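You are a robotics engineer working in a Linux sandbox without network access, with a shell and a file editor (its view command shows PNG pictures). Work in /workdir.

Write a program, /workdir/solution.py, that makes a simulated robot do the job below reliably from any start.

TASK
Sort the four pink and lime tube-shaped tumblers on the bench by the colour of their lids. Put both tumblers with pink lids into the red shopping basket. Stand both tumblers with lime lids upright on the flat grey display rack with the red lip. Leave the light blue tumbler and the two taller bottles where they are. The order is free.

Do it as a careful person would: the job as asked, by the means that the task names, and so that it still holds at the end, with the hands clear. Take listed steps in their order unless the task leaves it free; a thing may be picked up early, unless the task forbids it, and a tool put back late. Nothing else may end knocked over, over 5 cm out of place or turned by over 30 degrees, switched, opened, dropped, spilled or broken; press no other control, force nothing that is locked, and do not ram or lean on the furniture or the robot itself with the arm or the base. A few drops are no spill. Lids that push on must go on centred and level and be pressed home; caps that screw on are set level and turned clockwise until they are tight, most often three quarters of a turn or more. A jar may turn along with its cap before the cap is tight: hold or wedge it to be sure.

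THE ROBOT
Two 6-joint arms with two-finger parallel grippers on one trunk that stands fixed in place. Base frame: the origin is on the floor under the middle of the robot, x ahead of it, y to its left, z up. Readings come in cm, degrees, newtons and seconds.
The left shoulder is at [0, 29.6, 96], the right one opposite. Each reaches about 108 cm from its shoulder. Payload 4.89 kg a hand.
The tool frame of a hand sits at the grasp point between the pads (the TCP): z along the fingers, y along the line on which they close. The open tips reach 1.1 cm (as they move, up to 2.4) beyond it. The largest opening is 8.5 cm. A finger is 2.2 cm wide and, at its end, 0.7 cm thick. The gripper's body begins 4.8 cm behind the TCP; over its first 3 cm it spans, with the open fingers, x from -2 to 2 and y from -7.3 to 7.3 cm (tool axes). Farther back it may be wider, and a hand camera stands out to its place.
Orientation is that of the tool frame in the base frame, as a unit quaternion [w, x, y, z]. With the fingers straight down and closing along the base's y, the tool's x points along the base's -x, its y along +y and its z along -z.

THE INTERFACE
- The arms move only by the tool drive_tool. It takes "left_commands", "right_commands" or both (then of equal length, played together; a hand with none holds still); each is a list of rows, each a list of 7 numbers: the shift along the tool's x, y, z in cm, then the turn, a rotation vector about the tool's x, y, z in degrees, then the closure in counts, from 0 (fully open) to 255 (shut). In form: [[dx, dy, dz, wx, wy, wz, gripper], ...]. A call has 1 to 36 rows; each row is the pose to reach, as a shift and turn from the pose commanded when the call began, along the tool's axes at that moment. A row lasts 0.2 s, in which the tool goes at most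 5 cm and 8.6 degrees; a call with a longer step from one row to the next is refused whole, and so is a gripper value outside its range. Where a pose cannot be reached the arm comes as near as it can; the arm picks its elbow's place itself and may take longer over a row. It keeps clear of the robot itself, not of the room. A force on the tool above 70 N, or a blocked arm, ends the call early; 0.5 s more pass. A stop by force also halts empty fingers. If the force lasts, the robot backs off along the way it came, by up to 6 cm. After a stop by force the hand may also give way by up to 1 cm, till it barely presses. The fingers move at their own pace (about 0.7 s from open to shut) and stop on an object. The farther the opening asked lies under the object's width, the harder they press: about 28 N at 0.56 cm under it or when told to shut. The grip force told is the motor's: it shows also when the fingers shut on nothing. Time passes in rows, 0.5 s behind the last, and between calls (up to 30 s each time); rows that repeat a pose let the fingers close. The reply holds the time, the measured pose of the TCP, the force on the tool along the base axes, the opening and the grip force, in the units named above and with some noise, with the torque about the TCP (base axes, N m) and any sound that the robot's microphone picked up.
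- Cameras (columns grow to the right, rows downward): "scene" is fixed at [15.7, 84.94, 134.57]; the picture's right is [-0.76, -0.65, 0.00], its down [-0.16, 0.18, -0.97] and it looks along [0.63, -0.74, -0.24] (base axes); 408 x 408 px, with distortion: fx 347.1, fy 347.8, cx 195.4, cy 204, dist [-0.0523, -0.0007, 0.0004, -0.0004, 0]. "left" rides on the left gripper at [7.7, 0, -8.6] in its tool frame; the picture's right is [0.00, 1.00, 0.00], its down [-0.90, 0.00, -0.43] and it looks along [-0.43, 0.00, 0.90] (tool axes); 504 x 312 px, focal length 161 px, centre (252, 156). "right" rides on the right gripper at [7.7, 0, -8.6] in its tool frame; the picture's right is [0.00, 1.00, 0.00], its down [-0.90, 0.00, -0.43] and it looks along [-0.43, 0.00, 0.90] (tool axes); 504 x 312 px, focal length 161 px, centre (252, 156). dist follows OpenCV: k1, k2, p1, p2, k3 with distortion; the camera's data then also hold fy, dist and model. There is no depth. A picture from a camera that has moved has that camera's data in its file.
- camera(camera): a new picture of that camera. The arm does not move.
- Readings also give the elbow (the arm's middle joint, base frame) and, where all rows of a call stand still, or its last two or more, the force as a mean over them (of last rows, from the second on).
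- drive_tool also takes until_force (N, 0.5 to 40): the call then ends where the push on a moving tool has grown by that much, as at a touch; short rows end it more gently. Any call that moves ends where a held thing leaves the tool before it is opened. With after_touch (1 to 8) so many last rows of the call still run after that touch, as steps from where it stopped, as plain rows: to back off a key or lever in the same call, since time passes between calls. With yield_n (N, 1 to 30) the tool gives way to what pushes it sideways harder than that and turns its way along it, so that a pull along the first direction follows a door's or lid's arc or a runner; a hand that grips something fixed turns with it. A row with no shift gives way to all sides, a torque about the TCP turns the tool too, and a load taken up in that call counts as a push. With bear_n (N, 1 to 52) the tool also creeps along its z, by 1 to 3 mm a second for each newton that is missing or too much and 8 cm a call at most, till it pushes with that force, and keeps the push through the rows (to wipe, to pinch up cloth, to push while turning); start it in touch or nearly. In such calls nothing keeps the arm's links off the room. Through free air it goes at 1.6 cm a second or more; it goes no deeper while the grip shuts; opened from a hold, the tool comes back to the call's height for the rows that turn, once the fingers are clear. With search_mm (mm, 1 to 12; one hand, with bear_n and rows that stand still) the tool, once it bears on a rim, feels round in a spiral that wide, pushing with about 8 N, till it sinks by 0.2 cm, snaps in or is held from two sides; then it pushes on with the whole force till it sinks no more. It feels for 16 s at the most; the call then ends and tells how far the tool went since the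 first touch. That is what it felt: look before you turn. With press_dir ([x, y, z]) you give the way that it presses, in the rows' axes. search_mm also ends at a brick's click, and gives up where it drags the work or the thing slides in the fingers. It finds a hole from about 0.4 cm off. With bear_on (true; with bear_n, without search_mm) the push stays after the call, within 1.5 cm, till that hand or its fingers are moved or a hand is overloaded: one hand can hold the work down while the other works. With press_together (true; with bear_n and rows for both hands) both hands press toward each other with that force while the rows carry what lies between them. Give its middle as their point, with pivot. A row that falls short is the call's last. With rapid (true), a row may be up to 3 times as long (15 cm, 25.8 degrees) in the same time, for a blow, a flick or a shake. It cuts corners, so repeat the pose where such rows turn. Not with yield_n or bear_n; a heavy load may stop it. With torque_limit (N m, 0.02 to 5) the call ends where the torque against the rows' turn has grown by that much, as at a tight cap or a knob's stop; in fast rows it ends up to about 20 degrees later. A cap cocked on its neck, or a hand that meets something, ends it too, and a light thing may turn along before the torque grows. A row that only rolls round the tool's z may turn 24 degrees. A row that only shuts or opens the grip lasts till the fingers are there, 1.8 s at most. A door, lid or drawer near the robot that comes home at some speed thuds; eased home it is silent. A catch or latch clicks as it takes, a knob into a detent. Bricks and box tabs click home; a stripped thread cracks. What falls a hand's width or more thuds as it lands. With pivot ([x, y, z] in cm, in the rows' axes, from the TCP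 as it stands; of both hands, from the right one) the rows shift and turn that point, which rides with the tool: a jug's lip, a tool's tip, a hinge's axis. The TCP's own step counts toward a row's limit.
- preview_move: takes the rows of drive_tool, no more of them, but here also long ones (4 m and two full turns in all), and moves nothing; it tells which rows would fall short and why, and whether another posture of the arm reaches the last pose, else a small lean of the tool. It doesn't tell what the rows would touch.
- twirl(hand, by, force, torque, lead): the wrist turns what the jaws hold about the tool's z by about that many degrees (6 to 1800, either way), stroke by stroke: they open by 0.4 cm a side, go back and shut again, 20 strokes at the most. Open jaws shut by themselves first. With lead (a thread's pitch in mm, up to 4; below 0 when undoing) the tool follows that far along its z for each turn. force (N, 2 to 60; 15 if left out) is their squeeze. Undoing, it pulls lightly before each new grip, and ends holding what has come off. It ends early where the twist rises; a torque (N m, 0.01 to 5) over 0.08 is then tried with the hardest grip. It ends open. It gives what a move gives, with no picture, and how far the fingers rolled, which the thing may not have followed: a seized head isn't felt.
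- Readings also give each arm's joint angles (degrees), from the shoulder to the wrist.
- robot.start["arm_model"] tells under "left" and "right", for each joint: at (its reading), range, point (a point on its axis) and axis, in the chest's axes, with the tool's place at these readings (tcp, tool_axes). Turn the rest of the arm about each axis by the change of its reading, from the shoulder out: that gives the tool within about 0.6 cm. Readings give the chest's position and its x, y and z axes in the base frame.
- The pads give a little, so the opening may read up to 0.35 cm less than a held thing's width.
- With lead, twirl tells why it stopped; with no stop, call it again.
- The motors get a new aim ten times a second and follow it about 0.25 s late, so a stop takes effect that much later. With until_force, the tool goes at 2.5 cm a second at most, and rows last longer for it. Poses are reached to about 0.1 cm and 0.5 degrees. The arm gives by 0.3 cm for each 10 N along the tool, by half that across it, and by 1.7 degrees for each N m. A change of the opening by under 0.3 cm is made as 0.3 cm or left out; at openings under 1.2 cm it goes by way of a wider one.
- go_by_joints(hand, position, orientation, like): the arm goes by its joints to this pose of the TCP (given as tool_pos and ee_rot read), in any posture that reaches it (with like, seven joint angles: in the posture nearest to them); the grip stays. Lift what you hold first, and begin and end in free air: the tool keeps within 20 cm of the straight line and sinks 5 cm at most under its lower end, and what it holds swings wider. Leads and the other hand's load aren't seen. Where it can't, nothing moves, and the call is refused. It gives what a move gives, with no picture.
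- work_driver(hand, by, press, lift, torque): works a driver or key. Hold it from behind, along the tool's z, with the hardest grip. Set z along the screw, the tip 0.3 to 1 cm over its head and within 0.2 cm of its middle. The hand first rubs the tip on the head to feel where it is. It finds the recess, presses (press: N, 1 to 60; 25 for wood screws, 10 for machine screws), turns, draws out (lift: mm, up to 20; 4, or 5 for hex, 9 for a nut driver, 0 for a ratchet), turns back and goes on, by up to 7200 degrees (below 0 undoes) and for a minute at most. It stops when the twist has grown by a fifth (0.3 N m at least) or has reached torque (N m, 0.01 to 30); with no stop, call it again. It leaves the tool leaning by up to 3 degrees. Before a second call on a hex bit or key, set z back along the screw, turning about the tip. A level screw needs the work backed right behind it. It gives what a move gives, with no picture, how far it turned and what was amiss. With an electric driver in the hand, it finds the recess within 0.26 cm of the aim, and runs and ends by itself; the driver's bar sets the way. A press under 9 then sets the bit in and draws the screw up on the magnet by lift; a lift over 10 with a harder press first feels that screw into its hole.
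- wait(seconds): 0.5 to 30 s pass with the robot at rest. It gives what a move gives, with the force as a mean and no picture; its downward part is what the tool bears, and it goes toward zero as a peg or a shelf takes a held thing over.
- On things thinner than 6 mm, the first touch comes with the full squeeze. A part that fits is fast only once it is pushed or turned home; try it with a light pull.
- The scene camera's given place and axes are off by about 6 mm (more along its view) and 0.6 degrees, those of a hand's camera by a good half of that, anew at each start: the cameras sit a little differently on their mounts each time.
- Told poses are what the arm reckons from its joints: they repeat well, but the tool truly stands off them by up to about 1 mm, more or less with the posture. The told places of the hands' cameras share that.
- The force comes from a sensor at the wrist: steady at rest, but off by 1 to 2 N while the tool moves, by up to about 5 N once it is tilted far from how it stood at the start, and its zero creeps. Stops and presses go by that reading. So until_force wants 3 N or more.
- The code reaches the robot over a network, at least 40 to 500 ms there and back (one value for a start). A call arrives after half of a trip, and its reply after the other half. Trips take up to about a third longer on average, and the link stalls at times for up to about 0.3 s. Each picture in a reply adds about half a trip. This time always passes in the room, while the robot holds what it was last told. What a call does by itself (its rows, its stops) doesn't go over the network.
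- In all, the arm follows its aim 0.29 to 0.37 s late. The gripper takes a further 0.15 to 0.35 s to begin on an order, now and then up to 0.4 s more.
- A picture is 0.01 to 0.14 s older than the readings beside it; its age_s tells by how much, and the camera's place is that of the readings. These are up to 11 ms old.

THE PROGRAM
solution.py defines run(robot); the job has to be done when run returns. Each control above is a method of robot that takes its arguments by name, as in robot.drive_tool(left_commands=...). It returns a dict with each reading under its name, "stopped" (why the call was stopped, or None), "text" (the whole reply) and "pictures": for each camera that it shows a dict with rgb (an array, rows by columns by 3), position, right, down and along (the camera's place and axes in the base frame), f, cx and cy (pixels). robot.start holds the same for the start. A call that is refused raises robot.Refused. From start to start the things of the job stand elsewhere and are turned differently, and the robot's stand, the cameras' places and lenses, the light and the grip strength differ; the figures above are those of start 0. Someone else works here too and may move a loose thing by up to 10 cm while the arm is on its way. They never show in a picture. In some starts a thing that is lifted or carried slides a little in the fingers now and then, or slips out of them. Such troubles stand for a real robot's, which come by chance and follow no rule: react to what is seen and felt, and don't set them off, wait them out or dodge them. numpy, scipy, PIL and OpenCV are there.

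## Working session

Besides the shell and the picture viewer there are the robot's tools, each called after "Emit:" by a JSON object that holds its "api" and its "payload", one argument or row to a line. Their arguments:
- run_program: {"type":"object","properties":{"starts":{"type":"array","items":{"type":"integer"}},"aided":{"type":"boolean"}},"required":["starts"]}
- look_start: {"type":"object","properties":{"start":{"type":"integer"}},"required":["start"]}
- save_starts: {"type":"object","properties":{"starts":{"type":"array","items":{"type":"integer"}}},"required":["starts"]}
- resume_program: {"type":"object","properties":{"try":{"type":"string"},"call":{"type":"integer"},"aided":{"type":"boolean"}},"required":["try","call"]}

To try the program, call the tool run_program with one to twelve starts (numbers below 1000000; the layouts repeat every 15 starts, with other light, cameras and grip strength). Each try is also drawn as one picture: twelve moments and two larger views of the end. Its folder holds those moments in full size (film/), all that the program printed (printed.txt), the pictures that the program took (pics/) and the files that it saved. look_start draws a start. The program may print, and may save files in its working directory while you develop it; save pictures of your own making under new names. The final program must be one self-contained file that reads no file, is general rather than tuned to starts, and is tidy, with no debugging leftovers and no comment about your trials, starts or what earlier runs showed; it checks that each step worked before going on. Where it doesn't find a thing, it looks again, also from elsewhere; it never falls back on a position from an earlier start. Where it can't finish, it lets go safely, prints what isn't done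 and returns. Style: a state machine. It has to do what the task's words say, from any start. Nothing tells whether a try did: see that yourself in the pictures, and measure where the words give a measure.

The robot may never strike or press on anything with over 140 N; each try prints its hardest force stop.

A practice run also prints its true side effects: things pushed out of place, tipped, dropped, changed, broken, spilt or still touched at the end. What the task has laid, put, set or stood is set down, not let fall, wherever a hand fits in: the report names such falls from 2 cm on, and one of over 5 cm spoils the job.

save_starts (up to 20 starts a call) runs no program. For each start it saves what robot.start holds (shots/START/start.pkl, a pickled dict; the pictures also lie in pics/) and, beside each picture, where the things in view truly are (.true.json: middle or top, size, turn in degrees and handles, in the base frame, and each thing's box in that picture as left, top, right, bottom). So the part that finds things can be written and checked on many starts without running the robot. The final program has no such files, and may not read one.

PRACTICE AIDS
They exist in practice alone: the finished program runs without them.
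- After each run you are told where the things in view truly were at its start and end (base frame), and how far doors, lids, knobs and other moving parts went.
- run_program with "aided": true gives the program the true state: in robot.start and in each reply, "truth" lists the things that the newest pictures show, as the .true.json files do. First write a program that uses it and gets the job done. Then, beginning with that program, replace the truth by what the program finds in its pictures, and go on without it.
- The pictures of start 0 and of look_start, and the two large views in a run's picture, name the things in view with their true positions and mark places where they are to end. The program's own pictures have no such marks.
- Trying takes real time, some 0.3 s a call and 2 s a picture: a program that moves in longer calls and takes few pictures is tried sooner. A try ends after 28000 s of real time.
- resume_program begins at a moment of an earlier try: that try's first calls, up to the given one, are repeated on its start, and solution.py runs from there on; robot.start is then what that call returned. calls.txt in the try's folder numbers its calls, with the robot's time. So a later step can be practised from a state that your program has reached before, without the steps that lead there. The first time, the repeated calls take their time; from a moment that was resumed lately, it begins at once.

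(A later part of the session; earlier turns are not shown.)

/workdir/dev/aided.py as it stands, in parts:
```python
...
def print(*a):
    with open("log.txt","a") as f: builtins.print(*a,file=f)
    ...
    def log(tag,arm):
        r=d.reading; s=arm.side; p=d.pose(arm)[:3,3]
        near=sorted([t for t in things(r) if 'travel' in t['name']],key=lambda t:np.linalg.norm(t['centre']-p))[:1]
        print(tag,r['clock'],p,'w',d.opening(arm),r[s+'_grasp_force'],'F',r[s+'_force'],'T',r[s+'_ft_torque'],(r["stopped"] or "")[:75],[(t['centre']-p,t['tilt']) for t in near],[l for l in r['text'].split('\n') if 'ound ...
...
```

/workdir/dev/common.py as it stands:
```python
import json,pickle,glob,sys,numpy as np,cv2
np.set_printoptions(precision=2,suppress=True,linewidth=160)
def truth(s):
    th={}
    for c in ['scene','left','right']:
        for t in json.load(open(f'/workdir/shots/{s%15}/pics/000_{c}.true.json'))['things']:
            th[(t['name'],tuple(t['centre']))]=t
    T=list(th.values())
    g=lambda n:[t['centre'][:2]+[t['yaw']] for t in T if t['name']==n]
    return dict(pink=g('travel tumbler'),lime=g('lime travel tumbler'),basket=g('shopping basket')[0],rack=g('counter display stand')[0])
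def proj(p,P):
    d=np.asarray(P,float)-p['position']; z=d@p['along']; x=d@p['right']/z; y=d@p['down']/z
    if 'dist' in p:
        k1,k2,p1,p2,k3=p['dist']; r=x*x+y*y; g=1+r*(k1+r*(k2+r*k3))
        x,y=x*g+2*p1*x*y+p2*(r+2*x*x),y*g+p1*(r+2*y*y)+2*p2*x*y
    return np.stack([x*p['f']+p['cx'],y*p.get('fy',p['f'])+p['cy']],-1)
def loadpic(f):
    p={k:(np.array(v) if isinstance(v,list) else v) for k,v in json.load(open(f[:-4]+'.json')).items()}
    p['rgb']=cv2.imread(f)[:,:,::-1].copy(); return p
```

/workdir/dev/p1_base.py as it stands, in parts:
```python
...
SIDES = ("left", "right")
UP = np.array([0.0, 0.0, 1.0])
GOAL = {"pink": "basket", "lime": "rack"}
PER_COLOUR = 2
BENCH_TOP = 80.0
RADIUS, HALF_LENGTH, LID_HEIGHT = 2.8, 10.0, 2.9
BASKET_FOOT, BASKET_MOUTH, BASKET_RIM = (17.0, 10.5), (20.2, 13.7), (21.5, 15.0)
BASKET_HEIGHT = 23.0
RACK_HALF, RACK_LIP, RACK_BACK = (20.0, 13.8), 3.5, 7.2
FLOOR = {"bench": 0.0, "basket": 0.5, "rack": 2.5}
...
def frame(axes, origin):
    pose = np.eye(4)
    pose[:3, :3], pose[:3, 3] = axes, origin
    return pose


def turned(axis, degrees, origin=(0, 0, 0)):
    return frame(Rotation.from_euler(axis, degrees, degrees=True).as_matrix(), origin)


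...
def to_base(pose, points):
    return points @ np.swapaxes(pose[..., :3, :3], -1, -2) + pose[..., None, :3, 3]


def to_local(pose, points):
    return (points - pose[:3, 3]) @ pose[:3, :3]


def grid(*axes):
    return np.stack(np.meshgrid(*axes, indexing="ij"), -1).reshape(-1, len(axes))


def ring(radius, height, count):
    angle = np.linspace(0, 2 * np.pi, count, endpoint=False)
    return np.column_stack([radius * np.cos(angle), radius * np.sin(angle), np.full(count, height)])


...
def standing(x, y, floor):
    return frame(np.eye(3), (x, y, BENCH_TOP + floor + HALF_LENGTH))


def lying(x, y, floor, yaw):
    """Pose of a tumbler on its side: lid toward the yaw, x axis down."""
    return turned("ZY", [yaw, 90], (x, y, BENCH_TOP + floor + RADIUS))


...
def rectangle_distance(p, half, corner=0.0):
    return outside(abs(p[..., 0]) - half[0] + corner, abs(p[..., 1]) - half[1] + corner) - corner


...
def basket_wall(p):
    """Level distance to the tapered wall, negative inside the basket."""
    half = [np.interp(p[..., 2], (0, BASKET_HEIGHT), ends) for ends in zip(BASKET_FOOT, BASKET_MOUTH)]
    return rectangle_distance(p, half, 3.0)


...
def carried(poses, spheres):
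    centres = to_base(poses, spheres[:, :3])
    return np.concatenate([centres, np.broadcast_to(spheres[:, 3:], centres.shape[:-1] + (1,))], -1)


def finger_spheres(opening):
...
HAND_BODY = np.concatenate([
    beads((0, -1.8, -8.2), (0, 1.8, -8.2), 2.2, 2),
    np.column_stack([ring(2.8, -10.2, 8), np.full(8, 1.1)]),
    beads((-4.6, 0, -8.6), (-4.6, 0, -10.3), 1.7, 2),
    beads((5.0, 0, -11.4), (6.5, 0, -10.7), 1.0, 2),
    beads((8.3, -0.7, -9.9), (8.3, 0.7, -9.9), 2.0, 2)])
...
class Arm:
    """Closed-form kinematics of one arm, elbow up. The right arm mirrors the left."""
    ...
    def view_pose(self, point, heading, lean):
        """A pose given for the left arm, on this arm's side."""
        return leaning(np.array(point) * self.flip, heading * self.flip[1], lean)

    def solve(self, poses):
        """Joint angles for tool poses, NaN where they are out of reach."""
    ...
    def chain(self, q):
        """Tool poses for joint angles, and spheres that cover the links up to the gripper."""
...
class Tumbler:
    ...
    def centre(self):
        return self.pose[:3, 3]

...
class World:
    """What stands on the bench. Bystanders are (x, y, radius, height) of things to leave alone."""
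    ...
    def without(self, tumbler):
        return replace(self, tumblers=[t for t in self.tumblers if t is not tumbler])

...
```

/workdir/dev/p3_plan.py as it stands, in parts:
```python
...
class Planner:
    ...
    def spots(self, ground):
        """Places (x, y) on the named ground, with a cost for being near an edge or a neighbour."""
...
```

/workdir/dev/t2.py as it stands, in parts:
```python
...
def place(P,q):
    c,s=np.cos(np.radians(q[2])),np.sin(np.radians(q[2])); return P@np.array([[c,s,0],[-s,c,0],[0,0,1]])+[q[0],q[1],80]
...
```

```bash
cd /workdir; cat > dev/p2_see.py <<'EOF'


# ---------------------------------------------------------------- perception

SEARCH_X, SEARCH_Y = (50, 135), (-70, 80)
BYSTANDERS = {"light blue": (3.5, 21.0), "blue": (4.5, 28.0), "peach": (5.0, 32.0)}


def rounded_outline(half, corner, height):
    points = ring(corner, height, 24) @ turned("z", 7.5)[:3, :3]
    points[:, :2] += np.sign(points[:, :2]) * (np.array(half) - corner)
    return points


TUMBLER_SHAPE = np.concatenate([ring(RADIUS, end * (HALF_LENGTH - 0.3), 24) for end in (-1, 1)])
SHAPE = {
    "basket": np.concatenate([rounded_outline(BASKET_FOOT, 3.0, 0.0),
                              rounded_outline(BASKET_RIM, 4.0, BASKET_HEIGHT - 2),
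                              rounded_outline(BASKET_RIM, 4.0, BASKET_HEIGHT + 0.4)]),
    "rack": np.concatenate([grid((-RACK_HALF[0], RACK_HALF[0]), (-RACK_HALF[1],), (0, RACK_LIP)),
                            grid((-RACK_HALF[0], RACK_HALF[0]), (RACK_HALF[1],), (1, RACK_BACK - 1))])}


def ramp(value, zero, one):
    return np.clip((value - zero) / (one - zero), 0, 1)


def disc(radius):
    return cv2.getStructuringElement(cv2.MORPH_ELLIPSE, (2 * radius + 1, 2 * radius + 1))


class View:
    """A hand camera's picture, split into soft colour masks relative to the bench's colour."""

    def __init__(self, picture, robot_spheres, bench_colour=None):
        self.position = np.array(picture["position"], float)
        self.axes = np.column_stack([picture[name] for name in ("right", "down", "along")])
        self.focal, self.middle = picture["f"], np.array([picture["cx"], picture["cy"]]) - 0.5
        self.rgb = picture["rgb"].astype(np.float32) + 1
        self.height, self.width = self.rgb.shape[:2]
        self.blocked = self.painted(robot_spheres)
        smooth = cv2.GaussianBlur(self.rgb, (0, 0), 0.8)
        self.bench_colour = self.find_bench_colour(smooth) if bench_colour is None else bench_colour
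        r, g, b = np.moveaxis(smooth / self.bench_colour, -1, 0)
        red, blue, bright = np.log(r / g), np.log(b / g), np.maximum(r, g)
        lit = ramp(bright, 0.3, 0.45)
        masks = {
            "lime": ramp(blue, -0.3, -0.55) * ramp(red, 0.12, 0.0),
            "pink": ramp(red, 0.1, 0.19) * ramp(red, 0.58, 0.44) * ramp(blue - 0.15 * red, -0.02, 0.02),
            "rack": ramp(blue - red, 0.08, 0.17) * ramp(red, -0.22, -0.14) * ramp(red, 0.14, 0.06),
            "light blue": ramp(red, -0.14, -0.22) * ramp(blue, 0.0, 0.08) * ramp(blue, 0.45, 0.35),
            "peach": ramp(red, 0.1, 0.19) * ramp(red, 0.58, 0.44) * ramp(blue, -0.05, -0.12)}
        self.masks = {name: cv2.morphologyEx(mask * lit, cv2.MORPH_OPEN, disc(2))
                      for name, mask in masks.items()}
        self.masks["blue"] = ramp(blue, 0.45, 0.6) * ramp(red, -0.1, -0.25)
        self.masks["red"] = ramp(red, 0.35, 0.55) * ramp(r, 0.15, 0.25) * (1 - self.masks["pink"])
        self.masks["dark"] = ramp(bright, 0.6, 0.45)

    def project(self, points):
        """Pixels of points, and pixels per cm at their distance."""
        local = (points - self.position) @ self.axes
        scale = self.focal / np.maximum(local[..., 2], 1.0)
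        return local[..., :2] * scale[..., None] + self.middle, scale

    def index(self, pixels):
        """Flat indices of pixels; those off the picture point one past its end."""
        u, v = np.moveaxis(np.rint(pixels).astype(int), -1, 0)
        inside = (u >= 0) & (u < self.width) & (v >= 0) & (v < self.height)
        return np.where(inside, v * self.width + u, self.width * self.height)

    def sample(self, image, points):
        return np.append(image, 0)[self.index(self.project(points)[0])]

    def painted(self, spheres):
        mask = np.zeros((self.height, self.width), np.float32)
        spheres = spheres[(spheres[:, :3] - self.position) @ self.axes[:, 2] > 1.5 * spheres[:, 3]]
        for pixel, scale, radius in zip(*self.project(spheres[:, :3]), spheres[:, 3]):
            cv2.circle(mask, tuple(int(c) for c in pixel), int((radius + 0.25) * scale), 1, -1)
        return mask

    def outline(self, points):
        return cv2.convexHull(self.project(points)[0].astype(np.float32))[:, 0]

    def silhouette(self, points, margin=0):
        mask = np.zeros((self.height, self.width), np.float32)
        cv2.fillConvexPoly(mask, np.rint(self.outline(points)).astype(np.int32), 1)
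        return cv2.dilate(mask, disc(margin))

    def find_bench_colour(self, image):
        points = grid(np.arange(68, 120.0), np.arange(-50, 70.0), (BENCH_TOP,))
        colours = np.column_stack([self.sample(image[..., i] * (1 - self.blocked), points) for i in range(3)])
        colours = colours[colours.min(1) > 0.7 * colours.max(1)]
        tint = np.log(colours[:, ::2] / colours[:, 1:2])
        common = tint[::20][(cdist(tint[::20], tint[::4]) < 0.04).sum(1).argmax()]
        return np.median(colours[np.linalg.norm(tint - common, axis=1) < 0.05], axis=0).astype(np.float32)

    def weights(self, mask, unsure):
        """+1 where the mask holds, -1 where it does not, 0 where something may be in the way."""
        return mask - (1 - mask) * (1 - np.clip(unsure + self.blocked, 0, 1))

    def behind_basket(self, basket, points):
        start, eye = to_local(basket, points), to_local(basket, self.position)
        share = np.clip((BASKET_HEIGHT + 1 - start[..., 2]) / np.maximum(eye[2] - start[..., 2], 1), 0, 1)
        inside = np.array([basket_wall(start + (eye - start) * (share * part)[..., None]) < 1.5 * part
                           for part in np.linspace(0, 1, 5)])
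        return (inside != inside[0]).any(0)


class Evidence:
    """Weight images of several views, summed to a fraction of a pixel over a body's silhouette."""

    def __init__(self, views, weights):
        self.views = views
        self.tables = [np.cumsum(np.pad(w, ((0, 0), (1, 0))), axis=1) for w in weights]

    def totals(self, points):
        totals = []
        for view, table in zip(self.views, self.tables):
            hull = view.outline(points)
            hull = np.roll(hull, -hull[:, 1].argmin(), axis=0)
            last = hull[:, 1].argmax()
            rows = np.arange(max(np.ceil(hull[0, 1]), 0), min(hull[last, 1], view.height - 1))
            edges = np.sort([np.interp(rows, edge[:, 1], edge[:, 0])
                             for edge in (hull[:last + 1], np.vstack([hull[last:], hull[:1]])[::-1])], axis=0)
            sums = map_coordinates(table, [[rows, rows], edges + 0.5], order=1, mode="nearest")
            totals.append((sums[1] - sums[0]).sum())
        return np.array(totals)

    def areas(self, points):
        return np.array([cv2.contourArea(view.outline(points)) + 1 for view in self.views])

    def shares(self, points):
        """For each view, how well the silhouette is borne out, from -1 to 1."""
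        return self.totals(points) / self.areas(points)

    def fit(self, shape, pose, shifts=((1, 0, 0), (0, 1, 0)), turns=(), step=1.0):
        """Shifts and turns a pose along the given axes until the shape fits best."""
        shifts, turns = np.reshape(shifts, (-1, 3)), np.reshape(turns, (-1, 3))
        sizes = np.sqrt(self.areas(to_base(pose, shape)))

        def moved(x):
            turn = cv2.Rodrigues(0.08 * x[len(shifts):] @ turns)[0]
            return frame(turn @ pose[:3, :3], pose[:3, 3] + x[:len(shifts)] @ shifts)

        def misfit(x):
            return 0.002 * x @ x - (self.totals(to_base(moved(x), shape)) / sizes).sum()

        count = len(shifts) + len(turns)
        simplex = step * (np.vstack([np.zeros(count), np.eye(count)]) - 0.25)
        options = {"initial_simplex": simplex, "xatol": 0.02, "fatol": 0.01, "maxfev": 400}
        return moved(minimize(misfit, simplex[0], method="Nelder-Mead", options=options).x)


def basket_mask(view, pose):
    """The red patch that lies where the basket is thought to be, with handles and holes filled."""
    expected = view.silhouette(to_base(pose, SHAPE["basket"]))
    red = cv2.morphologyEx((view.masks["red"] > 0.5).astype(np.uint8), cv2.MORPH_CLOSE, disc(3))
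    count, labels = cv2.connectedComponents(cv2.morphologyEx(red, cv2.MORPH_OPEN, disc(5)))
    share = np.bincount(labels.ravel(), expected.ravel(), count) / np.bincount(labels.ravel(), None, count)
    core = ((share > 0.4)[labels] & (labels > 0)).astype(np.uint8)
    mask = np.maximum(view.masks["red"], view.masks["dark"] * (1 - view.blocked))
    mask = cv2.morphologyEx(mask, cv2.MORPH_CLOSE, disc(2))
    handle = 2.2 * view.project(pose[:3, 3] + BASKET_HEIGHT * UP)[1]
    mask *= cv2.distanceTransform(1 - core, cv2.DIST_L2, 3) < min(handle, 20)
    if core.any():
        cv2.fillConvexPoly(mask, cv2.convexHull(cv2.findNonZero(core)), 1)
    return mask


def fit_container(views, name, pose, basket=None):
    """Refines the pose of the basket or the rack; also tells how well it is borne out."""
    weights = []
    for view in views:
        unsure = cv2.dilate(view.masks["pink"] + view.masks["lime"], disc(2))
        if name == "basket":
            mask = basket_mask(view, pose)
        else:
            covered = view.silhouette(to_base(basket, SHAPE["basket"]), 3)
            mask = cv2.morphologyEx(np.maximum(view.masks["rack"], view.masks["red"]), cv2.MORPH_CLOSE, disc(2))
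            mask, unsure = mask * (1 - covered), unsure + covered
        weights.append(view.weights(mask, unsure))
    evidence = Evidence(views, weights)
    pose = evidence.fit(SHAPE[name], pose, turns=UP, step=2.0)
    return pose, evidence.shares(to_base(pose, SHAPE[name])).max()


def find_container(views, name, basket=None):
    """Searches the whole bench for the basket or the rack. None if it is not seen."""
    if name == "basket":
        marks = [("red", rounded_outline(BASKET_MOUTH, 3.0, BASKET_HEIGHT - 3)[::2], 1.0),
                 ("red", grid((-14, -5, 5, 14), (-8, 0, 8), (1,)), 1.0),
                 ("red", rounded_outline(np.add(BASKET_RIM, 4), 14.0, BASKET_HEIGHT)[::2], -0.5)]
    else:
        marks = [("rack", grid((-17, -6, 6, 17), (-10, 0, 11), (FLOOR["rack"],)), 1.0),
                 ("red", grid((-16, -8, 0, 8, 16), (-RACK_HALF[1],), (RACK_LIP - 1,)), 0.4),
                 ("rack", grid((-23, 23), (-9, 0, 9), (FLOOR["rack"],)), -0.5)]
    places = grid(np.arange(*SEARCH_X, 2.0), np.arange(*SEARCH_Y, 2.0), (BENCH_TOP,))
    yaws = np.arange(0, 180 if name == "basket" else 360, 10)
    scores = np.zeros((len(yaws), len(places)))
    for view in views:
        for colour, points, weight in marks:
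            soft = cv2.GaussianBlur(view.masks[colour], (0, 0), 2)
            for i, yaw in enumerate(yaws):
                scores[i] += weight * view.sample(soft, places[:, None] + to_base(turned("z", yaw), points)).mean(1)
    i, j = np.unravel_index(scores.argmax(), scores.shape)
    pose, share = fit_container(views, name, turned("z", yaws[i], places[j]), basket)
    return pose if share > 0.5 else None


def tumbler_evidence(views, world, tumbler, taken=None):
    """What speaks for and against a tumbler near its supposed place."""
    weights = []
    axis = to_base(tumbler.pose, grid((0,), (0,), (-8, 0, 8)))
    for view in views:
        others = np.zeros_like(view.blocked)
        for other in world.without(tumbler).tumblers:
            others = np.maximum(others, view.silhouette(to_base(other.pose, TUMBLER_SHAPE), 2))
        unsure = others + sum(view.masks[colour] for colour in GOAL if colour != tumbler.colour)
        if view.behind_basket(world.basket, axis).any():
            unsure += 0.9 * view.silhouette(to_base(world.basket, SHAPE["basket"]), 1)
        weights.append(view.weights(view.masks[tumbler.colour] * (1 - 0.9 * others), unsure))
    return Evidence(views, weights)


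class TumblerSearch:
    """Scores every spot on the bench for a standing or lying tube of a colour."""

    def __init__(self, views, world):
        self.views, self.world = views, world
        xs, ys = np.arange(*SEARCH_X, 1.0), np.arange(*SEARCH_Y, 1.0)
        self.size = (len(xs), len(ys))
        self.spots = grid(xs, ys, (BENCH_TOP,))
        self.floors = np.select([basket_wall(to_local(world.basket, self.spots)) < 0,
                                 rectangle_distance(to_local(world.rack, self.spots), RACK_HALF) < 0],
                                [FLOOR["basket"], FLOOR["rack"]])
        levels = np.linspace(RADIUS, 2 * HALF_LENGTH - RADIUS, 5)
        points = self.spots[:, None] + (self.floors[:, None] + levels)[..., None] * UP
        self.indices = []
        for view in views:
            pixels, scale = view.project(points)
            pixels[view.behind_basket(world.basket, points)] = -1e4
            around = ring(0.7 * RADIUS, 0, 6)[:, :2] * scale[..., None, None]
            self.indices.append(view.index(pixels[:, :, None] + around))

    def level_scores(self, colour):
        scores = []
        for view, index in zip(self.views, self.indices):
            known = np.zeros_like(view.blocked)
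            for tumbler in self.world.tumblers:
                known = np.maximum(known, view.silhouette(to_base(tumbler.pose, TUMBLER_SHAPE), 2)
                                   * cv2.dilate(view.masks[tumbler.colour], disc(1)))
            unsure = known + sum(view.masks[other] for other in GOAL if other != colour)
            weights = view.weights(view.masks[colour] * (1 - known), unsure)
            scores.append(np.append(weights, np.float32(0))[index].mean(-1))
        return np.mean(scores, axis=0)

    def bystander(self, colour):
        scores = self.level_scores(colour).mean(1)
        return (*self.spots[scores.argmax(), :2], *BYSTANDERS[colour]) if scores.max() > 0.5 else None

    def next_tumbler(self, colour):
        """The best tumbler of the colour that the world does not hold yet, or None."""
        levels = self.level_scores(colour)
        upright = levels.mean(1)
        i = upright.argmax()
        guesses = [(upright[i], standing(*self.spots[i, :2], self.floors[i]), (), 1.1)]
        yaws, flat = np.arange(0, 180, 10), []
        for yaw in yaws:
            kernel = np.zeros((15, 15), np.float32)
            for x, y, _ in np.rint(to_base(turned("z", yaw), grid(np.linspace(-7, 7, 7), (0,), (0,)))):
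                kernel[7 + int(x), 7 + int(y)] = 1 / 7
            flat.append(cv2.filter2D(levels[:, 0].reshape(self.size), -1, kernel).ravel())
        k, i = np.unravel_index(np.argmax(flat), np.shape(flat))
        guesses.append((flat[k][i], lying(*self.spots[i, :2], self.floors[i], yaws[k]), UP, 1.0))
        best, found = 0.0, None
        for score, pose, turns, favour in guesses:
            if score < max(0.22, 0.75 * max(guess[0] for guess in guesses)):
                continue
            evidence = tumbler_evidence(self.views, self.world, Tumbler(colour, pose))
            pose = evidence.fit(TUMBLER_SHAPE, pose, turns=turns)
            fits = [(pose, favour)]
            free = evidence.fit(TUMBLER_SHAPE, pose, np.eye(3), pose[:3, :2].T, 2.0)
            if (free[:3, 2] @ pose[:3, 2] < 0.99
                    and np.sort(evidence.shares(to_base(free, TUMBLER_SHAPE)))[-2] > 0.4):
                fits.append((free, 0.9))
            for fit, weight in fits:
                total = weight * evidence.totals(to_base(fit, TUMBLER_SHAPE)).sum()
                if total > best:
                    best, found = total, Tumbler(colour, fit)
        return found


def find_world(views):
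    """Everything on the bench, from overview pictures. None if basket or rack is not seen."""
    basket = find_container(views, "basket")
    rack = None if basket is None else find_container(views, "rack", basket)
    if rack is None:
        return None
    world = World(basket, rack)
    search = TumblerSearch(views, world)
    for colour in sorted(GOAL) * PER_COLOUR:
        world.tumblers += filter(None, [search.next_tumbler(colour)])
    world.bystanders = list(filter(None, map(search.bystander, BYSTANDERS)))
    return world
EOF
cat > dev/load.py <<'EOF'
from common import *
import time
for _f in ('p1_base','p2_see','p3_plan','p4_drive'): exec(compile(open(f'/workdir/dev/{_f}.py').read(),_f,'exec'))
START=pickle.load(open('/workdir/shots/0/start.pkl','rb'))
arms={s:Arm(s,START) for s in SIDES}
def rpose(r,s):
    w,x,y,z=r[s+'_ee_rot']; return frame(Rotation.from_quat([x,y,z,w]).as_matrix(),r[s+'_tool_pos'])
def spheres(r,c):
    o=SIDES[c=='left']; a=arms[o]; P=rpose(r,o)
    return np.concatenate([carried(rpose(r,c),finger_spheres(r[c+'_grip_width'])),carried(P,np.concatenate([HAND_BODY,finger_spheres(r[o+'_grip_width'])])),a.chain(a.solve(P))[1][0]])
def yawof(P): return np.degrees(np.arctan2(P[1,0],P[0,0]))
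def draw(v,w):
    im=np.clip(v.rgb,0,255).astype(np.uint8).copy()
    L=[to_base(w.basket,SHAPE['basket']),to_base(w.rack,SHAPE['rack'])]+[to_base(t.pose,TUMBLER_SHAPE) for t in w.tumblers] if w else []
    m=v.masks; k=np.dstack([m['red']*.6+m['pink']+m['peach']*.8,m['lime']+m['pink']*.7+m['peach']*.4+m['light blue'],m['rack']+m['pink']+m['light blue']])+v.blocked[...,None]*.25
    k=(np.clip(k,0,1)*255).astype(np.uint8)
    for P in L: cv2.polylines(im,[np.rint(v.outline(P)*8).astype(np.int32)],True,(0,255,255),1,cv2.LINE_AA,3)
    return im[:,:,::-1],k[:,:,::-1]
EOF
cat > dev/t6.py <<'EOF'
from load import *
np.set_printoptions(precision=1)
E={'b':[],'r':[],'t':[]}; bad=[];tt=[]
for f in sorted(glob.glob(sys.argv[1]+'/shots.pkl')):
    s=int(f.split('start')[1].split('/')[0]); t=truth(s)
    S=[x for x in pickle.load(open(f,'rb')) if x[0]=='survey']
    for k in range(0,len(S),2):
        t0=time.time(); V=[View(p,spheres(r,c)) for tag,c,p,T,r in S[k:k+2]]; w=find_world(V); tt.append(time.time()-t0)
        if w is None: print(s,k,'none'); bad.append((V,w)); continue
        eb=[*(w.basket[:2,3]-t['basket'][:2]),(yawof(w.basket)-t['basket'][2]+90)%180-90]; er=[*(w.rack[:2,3]-t['rack'][:2]),(yawof(w.rack)-t['rack'][2]+180)%360-180]
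        T=np.array([x['centre'] for j in (0,1) for x in S[k+j][3] if 'travel' in x['name']])+(0,0,.3)
        et=[np.linalg.norm(T-x.centre,axis=1).min()+(0 if x.upright else 100) for x in w.tumblers]
        E['b'].append(eb);E['r'].append(er);E['t']+=et
        if k==0: print(s,np.array(eb),np.array(er),np.array(w.bystanders).reshape(-1,4)[:,:2].ravel())
        if len(et)!=4 or max(et)>1.3 or np.abs(eb).max()>2 or np.abs(er).max()>3: print('  BAD',s,k,np.array(eb),np.array(er),np.array(et)); bad.append((V,w))
for k,v in E.items(): print(k,np.mean(v,0),np.std(v,0),np.abs(v).max(0))
print(np.mean(tt))
bad=(bad+[(V,w)])[:3]
cv2.imwrite('v/a.png',np.vstack([np.hstack([i[:230] for v in V for i in draw(v,w)]) for V,w in bad]))
EOF
python3 dev/t6.py 'runs/00[56]*'
```

```text
13 [-0.4 -0.5  0.8] [   2.1   -0.7 -180. ] [124.  -7. 124.  18. 126.   5.]
  BAD 13 0 [-0.4 -0.5  0.8] [   2.1   -0.7 -180. ] [0.9 0.9 0.9 0.6]
0 [-0.2 -0.   1.6] [ 0.4 -0.8  0.1] [124.  -7. 124.  18. 124.   4.]
1 [0.1 0.3 0.6] [-0.2 -0.6  1. ] [125.  -2. 125.  23. 124.  10.]
  BAD 1 6 [0.1 0.3 0.6] [  0.2  -0.3 179.5] [0.5 0.3 0.5 0.1]
  BAD 1 10 [0.1 0.3 0.7] [  0.2   0.4 179.4] [0.4 0.2 0.5 0.4]
  BAD 1 12 [0.2 0.2 0.8] [  0.2   0.4 179.3] [  0.5 104.    0.5   0.3]
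11 [-0.3  0.3  0.9] [ 1.  -0.  -0.1] [125.  -7. 124.  18. 124.   5.]
  BAD 11 6 [-0.3  0.3  0.9] [   1.7   -0.2 -179.4] [0.5 0.5 0.8 0.3]
12 [ 0.2 -0.2  0.5] [ 0.8 -0.5 -0.4] [126.  -2. 125.  23. 126.   9.]
2 [ 0.8 -0.2  0.2] [ 2.  -0.2  0.2] [125. -12. 125.  13. 123.   0.]
  BAD 2 0 [ 0.8 -0.2  0.2] [ 2.  -0.2  0.2] [0.2 0.3 0.3]
  BAD 2 8 [ 0.9 -0.2  0.5] [ 1.8  0.  -0.2] [0.4 1.9 0.4 1.1]
3 [-0.3  0.3  0.4] [1.  0.3 0.5] [124.  -7. 124.  18. 123.   5.]
4 [-0.2 -0.2  0.6] [ 0.9 -0.1  1. ] [125. -12. 125.  13. 124.  -1.]
  BAD 4 0 [-0.2 -0.2  0.6] [ 0.9 -0.1  1. ] [0.2 0.4 0.2]
  BAD 4 2 [-0.1 -0.2  0.7] [   2.4   -0.2 -179.6] [0.4 0.4 0.3 0.4]
  BAD 4 4 [-0.1 -0.2  0.8] [ 0.9 -0.1  0.2] [0.4 0.4 0.3]
  BAD 4 6 [-0.1 -0.2  0.6] [   2.1   -0.1 -178.9] [0.4 0.4 0.3 0.3]
  BAD 4 8 [-0.1 -0.2  0.8] [   2.     0.  -179.5] [0.4 0.3 0.3 0.6]
5 [ 0.1 -0.4 -0.6] [ 0.6 -0.4 -0.2] [125.  -7. 124.  18. 124.   4.]
  BAD 5 8 [ 0.1 -0.4 -0.7] [ 0.5 -0.1 -0.6] [  0.5 110.8   0.5]
7 [-0.1 -0.2 -0.7] [0.2 0.  0.1] [130.  -7. 130.  18. 129.   5.]
9 [-0.  -0.3  1.3] [ 0.4 -0.6 -0.1] [130.  -7. 129.  18. 128.   5.]
b [-0.  -0.1  0.6] [0.3 0.3 0.6] [0.9 0.6 1.8]
r [ 0.7 -0.2 -5.9] [ 0.7  0.4 64.2] [  2.4   0.9 180. ]
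t 1.38190224721222 9.64430865977334 110.76763199496722
0.593757237157514
```

View /workdir/v/a.png

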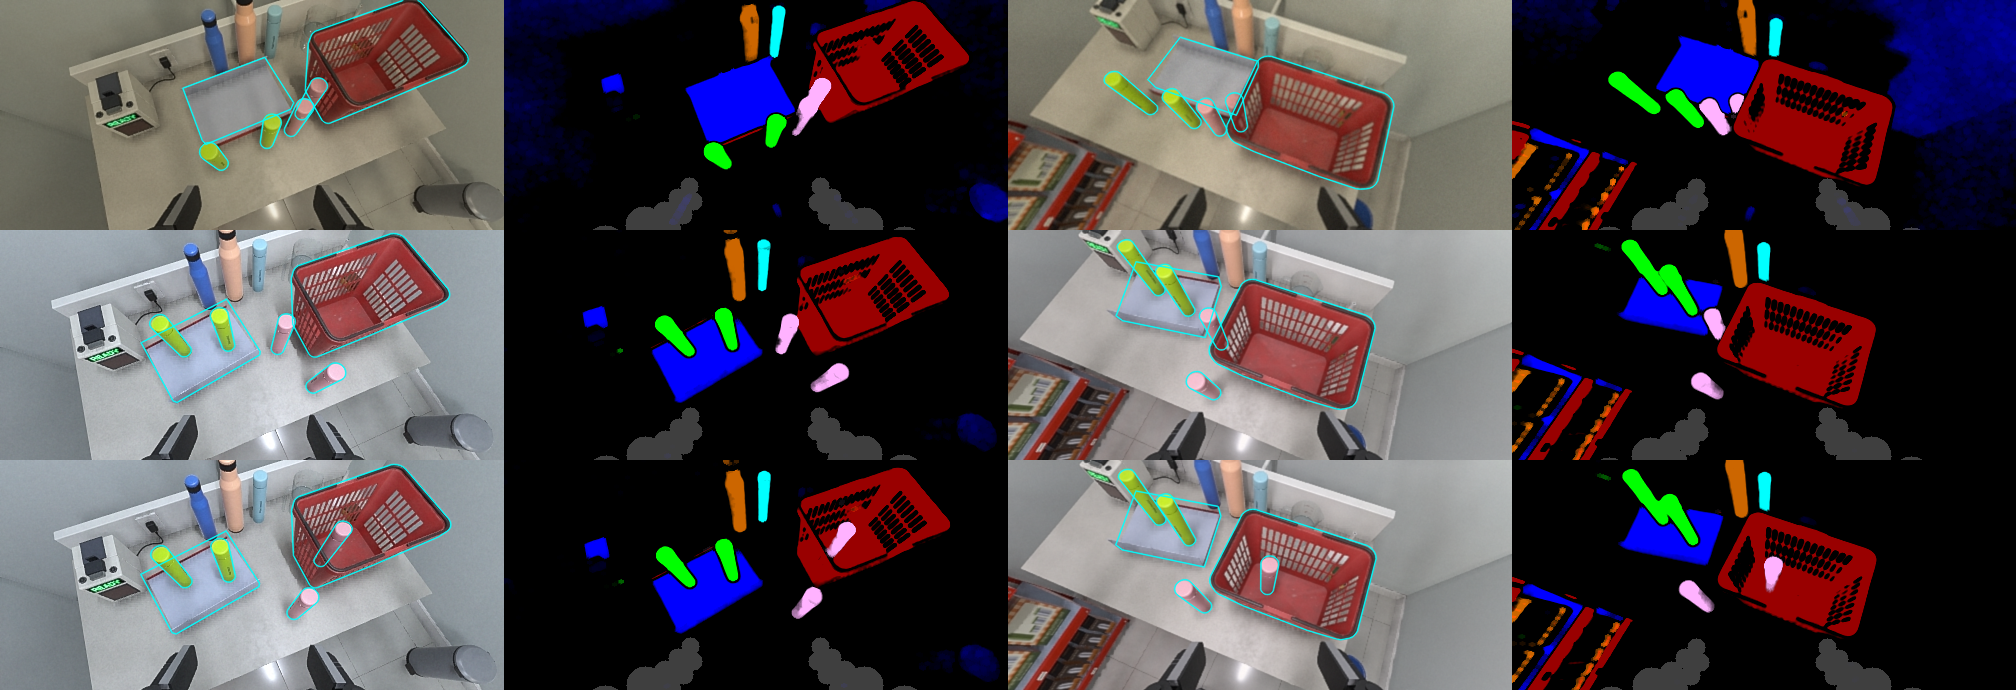

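```bash
cd /workdir; cat > dev/t7.py <<'EOF'
from load import *
out=[]
for s,k in ((2,0),(4,0),(5,8),(1,12)):
    S=[x for x in pickle.load(open(f'runs/006_start{s}/shots.pkl','rb')) if x[0]=='survey']
    V=[View(p,spheres(r,c)) for tag,c,p,T,r in S[k:k+2]]; w=find_world(V)
    row=[]
    for v,x0 in zip(V,(250,150)):
        row+=[cv2.resize(i[20:200,x0:x0+200],None,fx=1.2,fy=1.2) for i in draw(v,w)]
        for t in S[k][3]:
            if t['name']=='travel tumbler' and (k or x0==250):
                P=np.array([(*t['centre'][:2],z) for z in (82,86,90,94,99)]); im=cv2.GaussianBlur(v.rgb,(0,0),.8)/v.bench_colour
                c=np.array([v.sample(im[...,i],P) for i in range(3)]); print(s,t['centre'],np.log(c[0]/c[1]),np.log(c[2]/c[1]),c[1])
    out.append(np.hstack(row))
cv2.imwrite('v/a.png',np.vstack([np.hstack(out[:2]),np.hstack(out[2:])]))
EOF
python3 dev/t7.py
```

```text
2 [65.8, -8.1, 89.7] [0.27 0.28 0.29 0.33 0.26] [0.03 0.02 0.01 0.05 0.1 ] [0.62 0.59 0.57 0.56 1.13]
2 [86.1, -5.1, 89.7] [0.3  0.3  0.28 0.29 0.25] [0.05 0.07 0.08 0.08 0.1 ] [0.68 0.67 0.66 0.65 1.14]
4 [66.0, -10.1, 89.7] [0.28 0.28 0.28 0.28 0.21] [0.   0.03 0.04 0.05 0.09] [0.6  0.59 0.57 0.56 1.18]
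4 [85.6, -7.7, 89.7] [0.27 0.28 0.29 0.29 0.22] [0.03 0.06 0.08 0.07 0.09] [0.62 0.6  0.6  0.61 1.12]
5 [85.3, -35.3, 90.1] [0.81 0.55 0.77 0.36 0.25] [-0.01  0.04 -0.    0.1   0.1 ] [0.27 0.37 0.32 0.6  1.03]
5 [85.6, -50.6, 90.1] [0.54 0.46 0.43 0.38 0.24] [0.1  0.09 0.11 0.1  0.1 ] [0.43 0.46 0.52 0.63 1.05]
5 [85.3, -35.3, 90.1] [0.45 0.4  0.36 0.23 0.25] [0.11 0.1  0.09 0.1  0.1 ] [0.53 0.6  0.67 1.05 1.04]
5 [85.6, -50.6, 90.1] [0.46 0.44 0.4  0.36 0.25] [0.11 0.1  0.09 0.1  0.1 ] [0.49 0.51 0.6  0.69 1.04]
1 [92.1, -18.4, 90.1] [0.79 0.29 0.4  0.38 0.24] [0.02 0.07 0.1  0.1  0.09] [0.3  0.43 0.52 0.56 1.06]
1 [92.1, -31.6, 90.1] [0.52 0.47 0.43 0.39 0.24] [0.09 0.11 0.11 0.1  0.1 ] [0.46 0.5  0.51 0.59 1.06]
1 [92.1, -18.4, 90.1] [0.45 0.46 0.42 0.34 0.23] [0.09 0.09 0.1  0.1  0.1 ] [0.5  0.5  0.54 0.7  1.07]
1 [92.1, -31.6, 90.1] [0.47 0.43 0.38 0.33 0.24] [0.09 0.09 0.09 0.1  0.09] [0.52 0.54 0.6  0.7  1.06]
```

View /workdir/v/a.png

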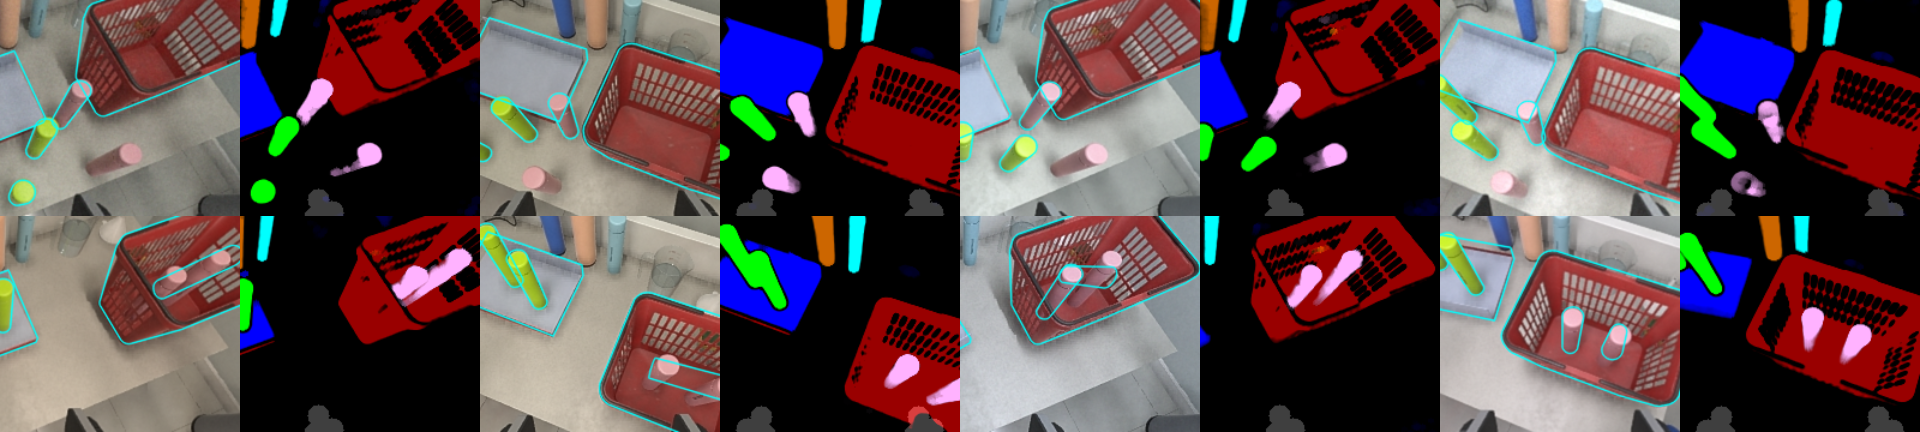

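```bash
cd /workdir; python3 - <<'EOF'
s=open('dev/p2_see.py').read()
def rep(a,b):
    global s
    assert s.count(a)==1,a
    s=s.replace(a,b)
rep('''            "pink": ramp(red, 0.1, 0.19) * ramp(red, 0.58, 0.44) * ramp(blue - 0.15 * red, -0.02, 0.02),
''','''            "pink": (ramp(red + blue, 0.12, 0.21) * ramp(red, 0.06, 0.11) * ramp(red, 0.61, 0.5)
                     * ramp(blue - 0.4 * np.maximum(red - 0.3, 0), -0.06, -0.02)),
''')
rep('''ramp(blue, -0.05, -0.12)}''','''ramp(blue, -0.06, -0.12)}''')
rep('''        self.masks["dark"] =''','''        self.masks["lip"] = ramp(red, 0.0, 0.4) * (1 - self.masks["pink"])
        self.masks["dark"] =''')
rep('''(-RACK_HALF[1],), (0, RACK_LIP)),''','''(-RACK_HALF[1],), (FLOOR["rack"],)),''')
rep('''(1, RACK_BACK - 1))])}''','''(1, RACK_BACK))])}''')
rep('''                 ("red", grid((-16, -8, 0, 8, 16), (-RACK_HALF[1],), (RACK_LIP - 1,)), 0.4),
                 ("rack", grid((-23, 23), (-9, 0, 9), (FLOOR["rack"],)), -0.5)]''','''                 ("rack", rounded_outline(np.add(RACK_HALF, 4), 10.0, FLOOR["rack"])[::2], -0.5)]''')
rep('''np.arange(0, 180 if name == "basket" else 360, 10)''','''np.arange(0, 180, 10)''')
rep('''    return pose if share > 0.5 else None
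''','''    if name == "rack":
        pose = max(pose, pose @ turned("z", 180), key=lambda option: lip_redness(views, option))
        pose, share = fit_container(views, name, pose, basket)
    return pose if share > 0.5 else None
''')
rep('''def find_container(''','''def lip_redness(views, rack):
    strip = to_base(rack, grid(np.arange(-18, 19), np.linspace(-3, 3, 25) - RACK_HALF[1], (RACK_LIP,)))
    return sum(np.median(view.sample(view.masks["lip"], strip).reshape(-1, 25).max(1)) for view in views)


def find_container(''')
a=s.index("        best, found = 0.0, None"); b=s.index("def find_world")
s=s[:a]+'''        best, found = 0.0, None
        for score, pose, turns, favour in guesses:
            if score < max(0.22, 0.75 * max(guess[0] for guess in guesses)):
                continue
            evidence = tumbler_evidence(self.views, self.world, Tumbler(colour, pose))
            pose = evidence.fit(TUMBLER_SHAPE, pose, turns=turns)
            body = to_base(pose, TUMBLER_SHAPE)
            merit = favour * evidence.shares(body) @ np.sqrt(evidence.areas(body))
            if merit > best:
                best, found = merit, Tumbler(colour, pose)
        return found


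def allow_for_tilt(views, world, tumbler):
    """Frees the pose of a tumbler that plainly leans on something."""
    evidence = tumbler_evidence(views, world, tumbler)
    before = np.sort(evidence.shares(to_base(tumbler.pose, TUMBLER_SHAPE)))
    if before[0] < 0.8:
        pose = evidence.fit(TUMBLER_SHAPE, tumbler.pose, np.eye(3), tumbler.pose[:3, :2].T, 2.0)
        after = np.sort(evidence.shares(to_base(pose, TUMBLER_SHAPE)))
        if pose[:3, 2] @ tumbler.pose[:3, 2] < 0.99 and after[-2] > 0.55 and (after - before).mean() > 0.08:
            tumbler.pose = pose


'''+s[b:]
rep('''    world.bystanders = list(''','''    for tumbler in world.tumblers:
        allow_for_tilt(views, world, tumbler)
    world.bystanders = list(''')
open('dev/p2_see.py','w').write(s)
EOF
python3 dev/t6.py 'runs/00[56]*'; cat > dev/t8.py <<'EOF'
from load import *
np.set_printoptions(precision=1)
for f in sorted(glob.glob('runs/004*/shots.pkl')):
    s=int(f.split('start')[1].split('/')[0]); t=truth(s); S=pickle.load(open(f,'rb'))
    V=[View(p,carried(arms[c].view_pose((68,26,134),-22,40),finger_spheres(8.5))) for c,p in S[:2]]; w=find_world(V)
    eb=[*(w.basket[:2,3]-t['basket'][:2]),(yawof(w.basket)-t['basket'][2]+90)%180-90]; er=[*(w.rack[:2,3]-t['rack'][:2]),(yawof(w.rack)-t['rack'][2]+180)%360-180]
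    print(s,np.array(eb),np.array(er),np.array([np.linalg.norm(np.array(t[x.colour])[:,:2]-x.centre[:2],axis=1).min()+100*(not x.upright) for x in w.tumblers]))
EOF
python3 dev/t8.py
```

```text
13 [-0.5 -0.4  0.7] [-1.  -0.8 -0.3] [124.  -7. 124.  18. 125.   4.]
  BAD 13 2 [-0.5 -0.5  0.8] [-1.1 -0.7 -0.3] [0.8 0.7 1.  5.7]
0 [-0.4  0.   1.4] [-0.6 -0.8 -1.4] [124.  -7. 124.  18. 124.   4.]
1 [-0.   0.3  0.3] [ 0.1 -0.5  1.2] [125.  -2. 125.  23. 124.  10.]
11 [-0.4  0.3  0.7] [ 0.1 -0.2 -0.7] [125.  -7. 124.  18. 124.   5.]
12 [ 0.2 -0.2  0.3] [-0.2 -0.5 -0.4] [126.  -2. 125.  23. 126.   9.]
2 [ 0.8 -0.2  0.2] [ 1.2 -0.1 -0.3] [125. -12. 125.  13. 123.   0.]
3 [-0.4  0.3  0.4] [-0.1  0.   0.4] [124.  -7. 124.  18. 123.   5.]
4 [-0.2 -0.2  0.5] [-0.1 -0.2  0.3] [125. -12. 125.  13. 124.  -1.]
5 [ 0.  -0.4 -0.5] [-0.3 -0.6 -0.3] [125.  -7. 124.  18. 124.   4.]
7 [-0.  -0.3 -1. ] [-0.8 -0.2  0.4] [130.  -7. 130.  18. 130.   4.]
9 [-0.1 -0.3  1.2] [-0.6 -0.6 -0.2] [130.  -7. 129.  18. 129.   4.]
b [-0.1 -0.1  0.5] [0.3 0.3 0.6] [0.8 0.6 1.8]
r [-0.3 -0.4 -0.1] [0.5 0.3 0.5] [1.2 0.8 1.4]
t 0.5212514268663209 0.41162140950922393 5.669523055906494
0.5044794313369259
31 [0.1 0.  0. ] [ 0.1 -0.7  1.2] [0.1 0.1 0.3 0.2]
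33 [-0.1 -1.1 -0.2] [ 0.  -0.8  0.4] [0.4 0.8 0.8 0.7]
35 [-0.3 -0.3 -0.5] [ 0.  -0.3  0.2] [0.6 0.2 0.3 0.3]
37 [ 0.6 -0.3 -0.2] [ 0.4 -0.5  0.4] [0.1 0.4 0.4 0.7]
42 [-0.5  0.4 -0.4] [-0.5 -1.5 -0.6] [0.4 0.1 0.1 0.1]
43 [-0.3  0.4  0.4] [-0.3  0.1 -0.9] [0.5 0.2 0.2 0.3]
```

```bash
cd /workdir; cat > dev/t7.py <<'EOF'
from load import *
S=[x for x in pickle.load(open(f'runs/005_start13/shots.pkl','rb')) if x[0]=='survey']
V=[View(p,spheres(r,c)) for tag,c,p,T,r in S[2:4]]; w=find_world(V)
for t in w.tumblers: print(t.colour,t.centre,t.upright,tumbler_evidence(V,w,t).shares(to_base(t.pose,TUMBLER_SHAPE)))
for k in range(0,8): print([t['centre'] for t in S[k][3] if 'travel' in t['name']])
EOF
python3 dev/t7.py
```

```text
lime [81.73 33.07 90.  ] True [0.88 0.88]
pink [84.38  0.38 90.  ] True [0.71 0.95]
lime [99.2  23.69 92.5 ] True [0.77 0.81]
pink [ 92.87 -11.89  90.  ] True [0.17 0.19]
[[85.0, 0.7, 89.7], [90.0, -7.0, 89.7], [82.5, 33.4, 89.7], [84.0, 12.3, 89.7]]
[[85.0, 0.7, 89.7], [90.0, -7.0, 89.7], [82.5, 33.4, 89.7], [84.0, 12.3, 89.7]]
[[85.0, 0.7, 89.7], [90.0, -7.0, 89.7], [82.5, 33.4, 89.7], [100.1, 23.9, 91.9]]
[[85.0, 0.7, 89.7], [90.0, -7.0, 89.7], [82.5, 33.4, 89.7], [100.1, 23.9, 91.9]]
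[[85.0, 0.7, 89.7], [90.0, -7.0, 89.7], [100.8, 6.7, 91.9], [100.1, 23.9, 91.9]]
[[85.0, 0.7, 89.7], [90.0, -7.0, 89.7], [100.8, 6.7, 91.9], [100.1, 23.9, 91.9]]
[[92.1, -23.5, 90.1], [90.0, -7.0, 89.7], [100.8, 6.7, 91.9], [100.1, 23.9, 91.9]]
[[92.1, -23.5, 90.1], [90.0, -7.0, 89.7], [100.8, 6.7, 91.9], [100.1, 23.9, 91.9]]
```

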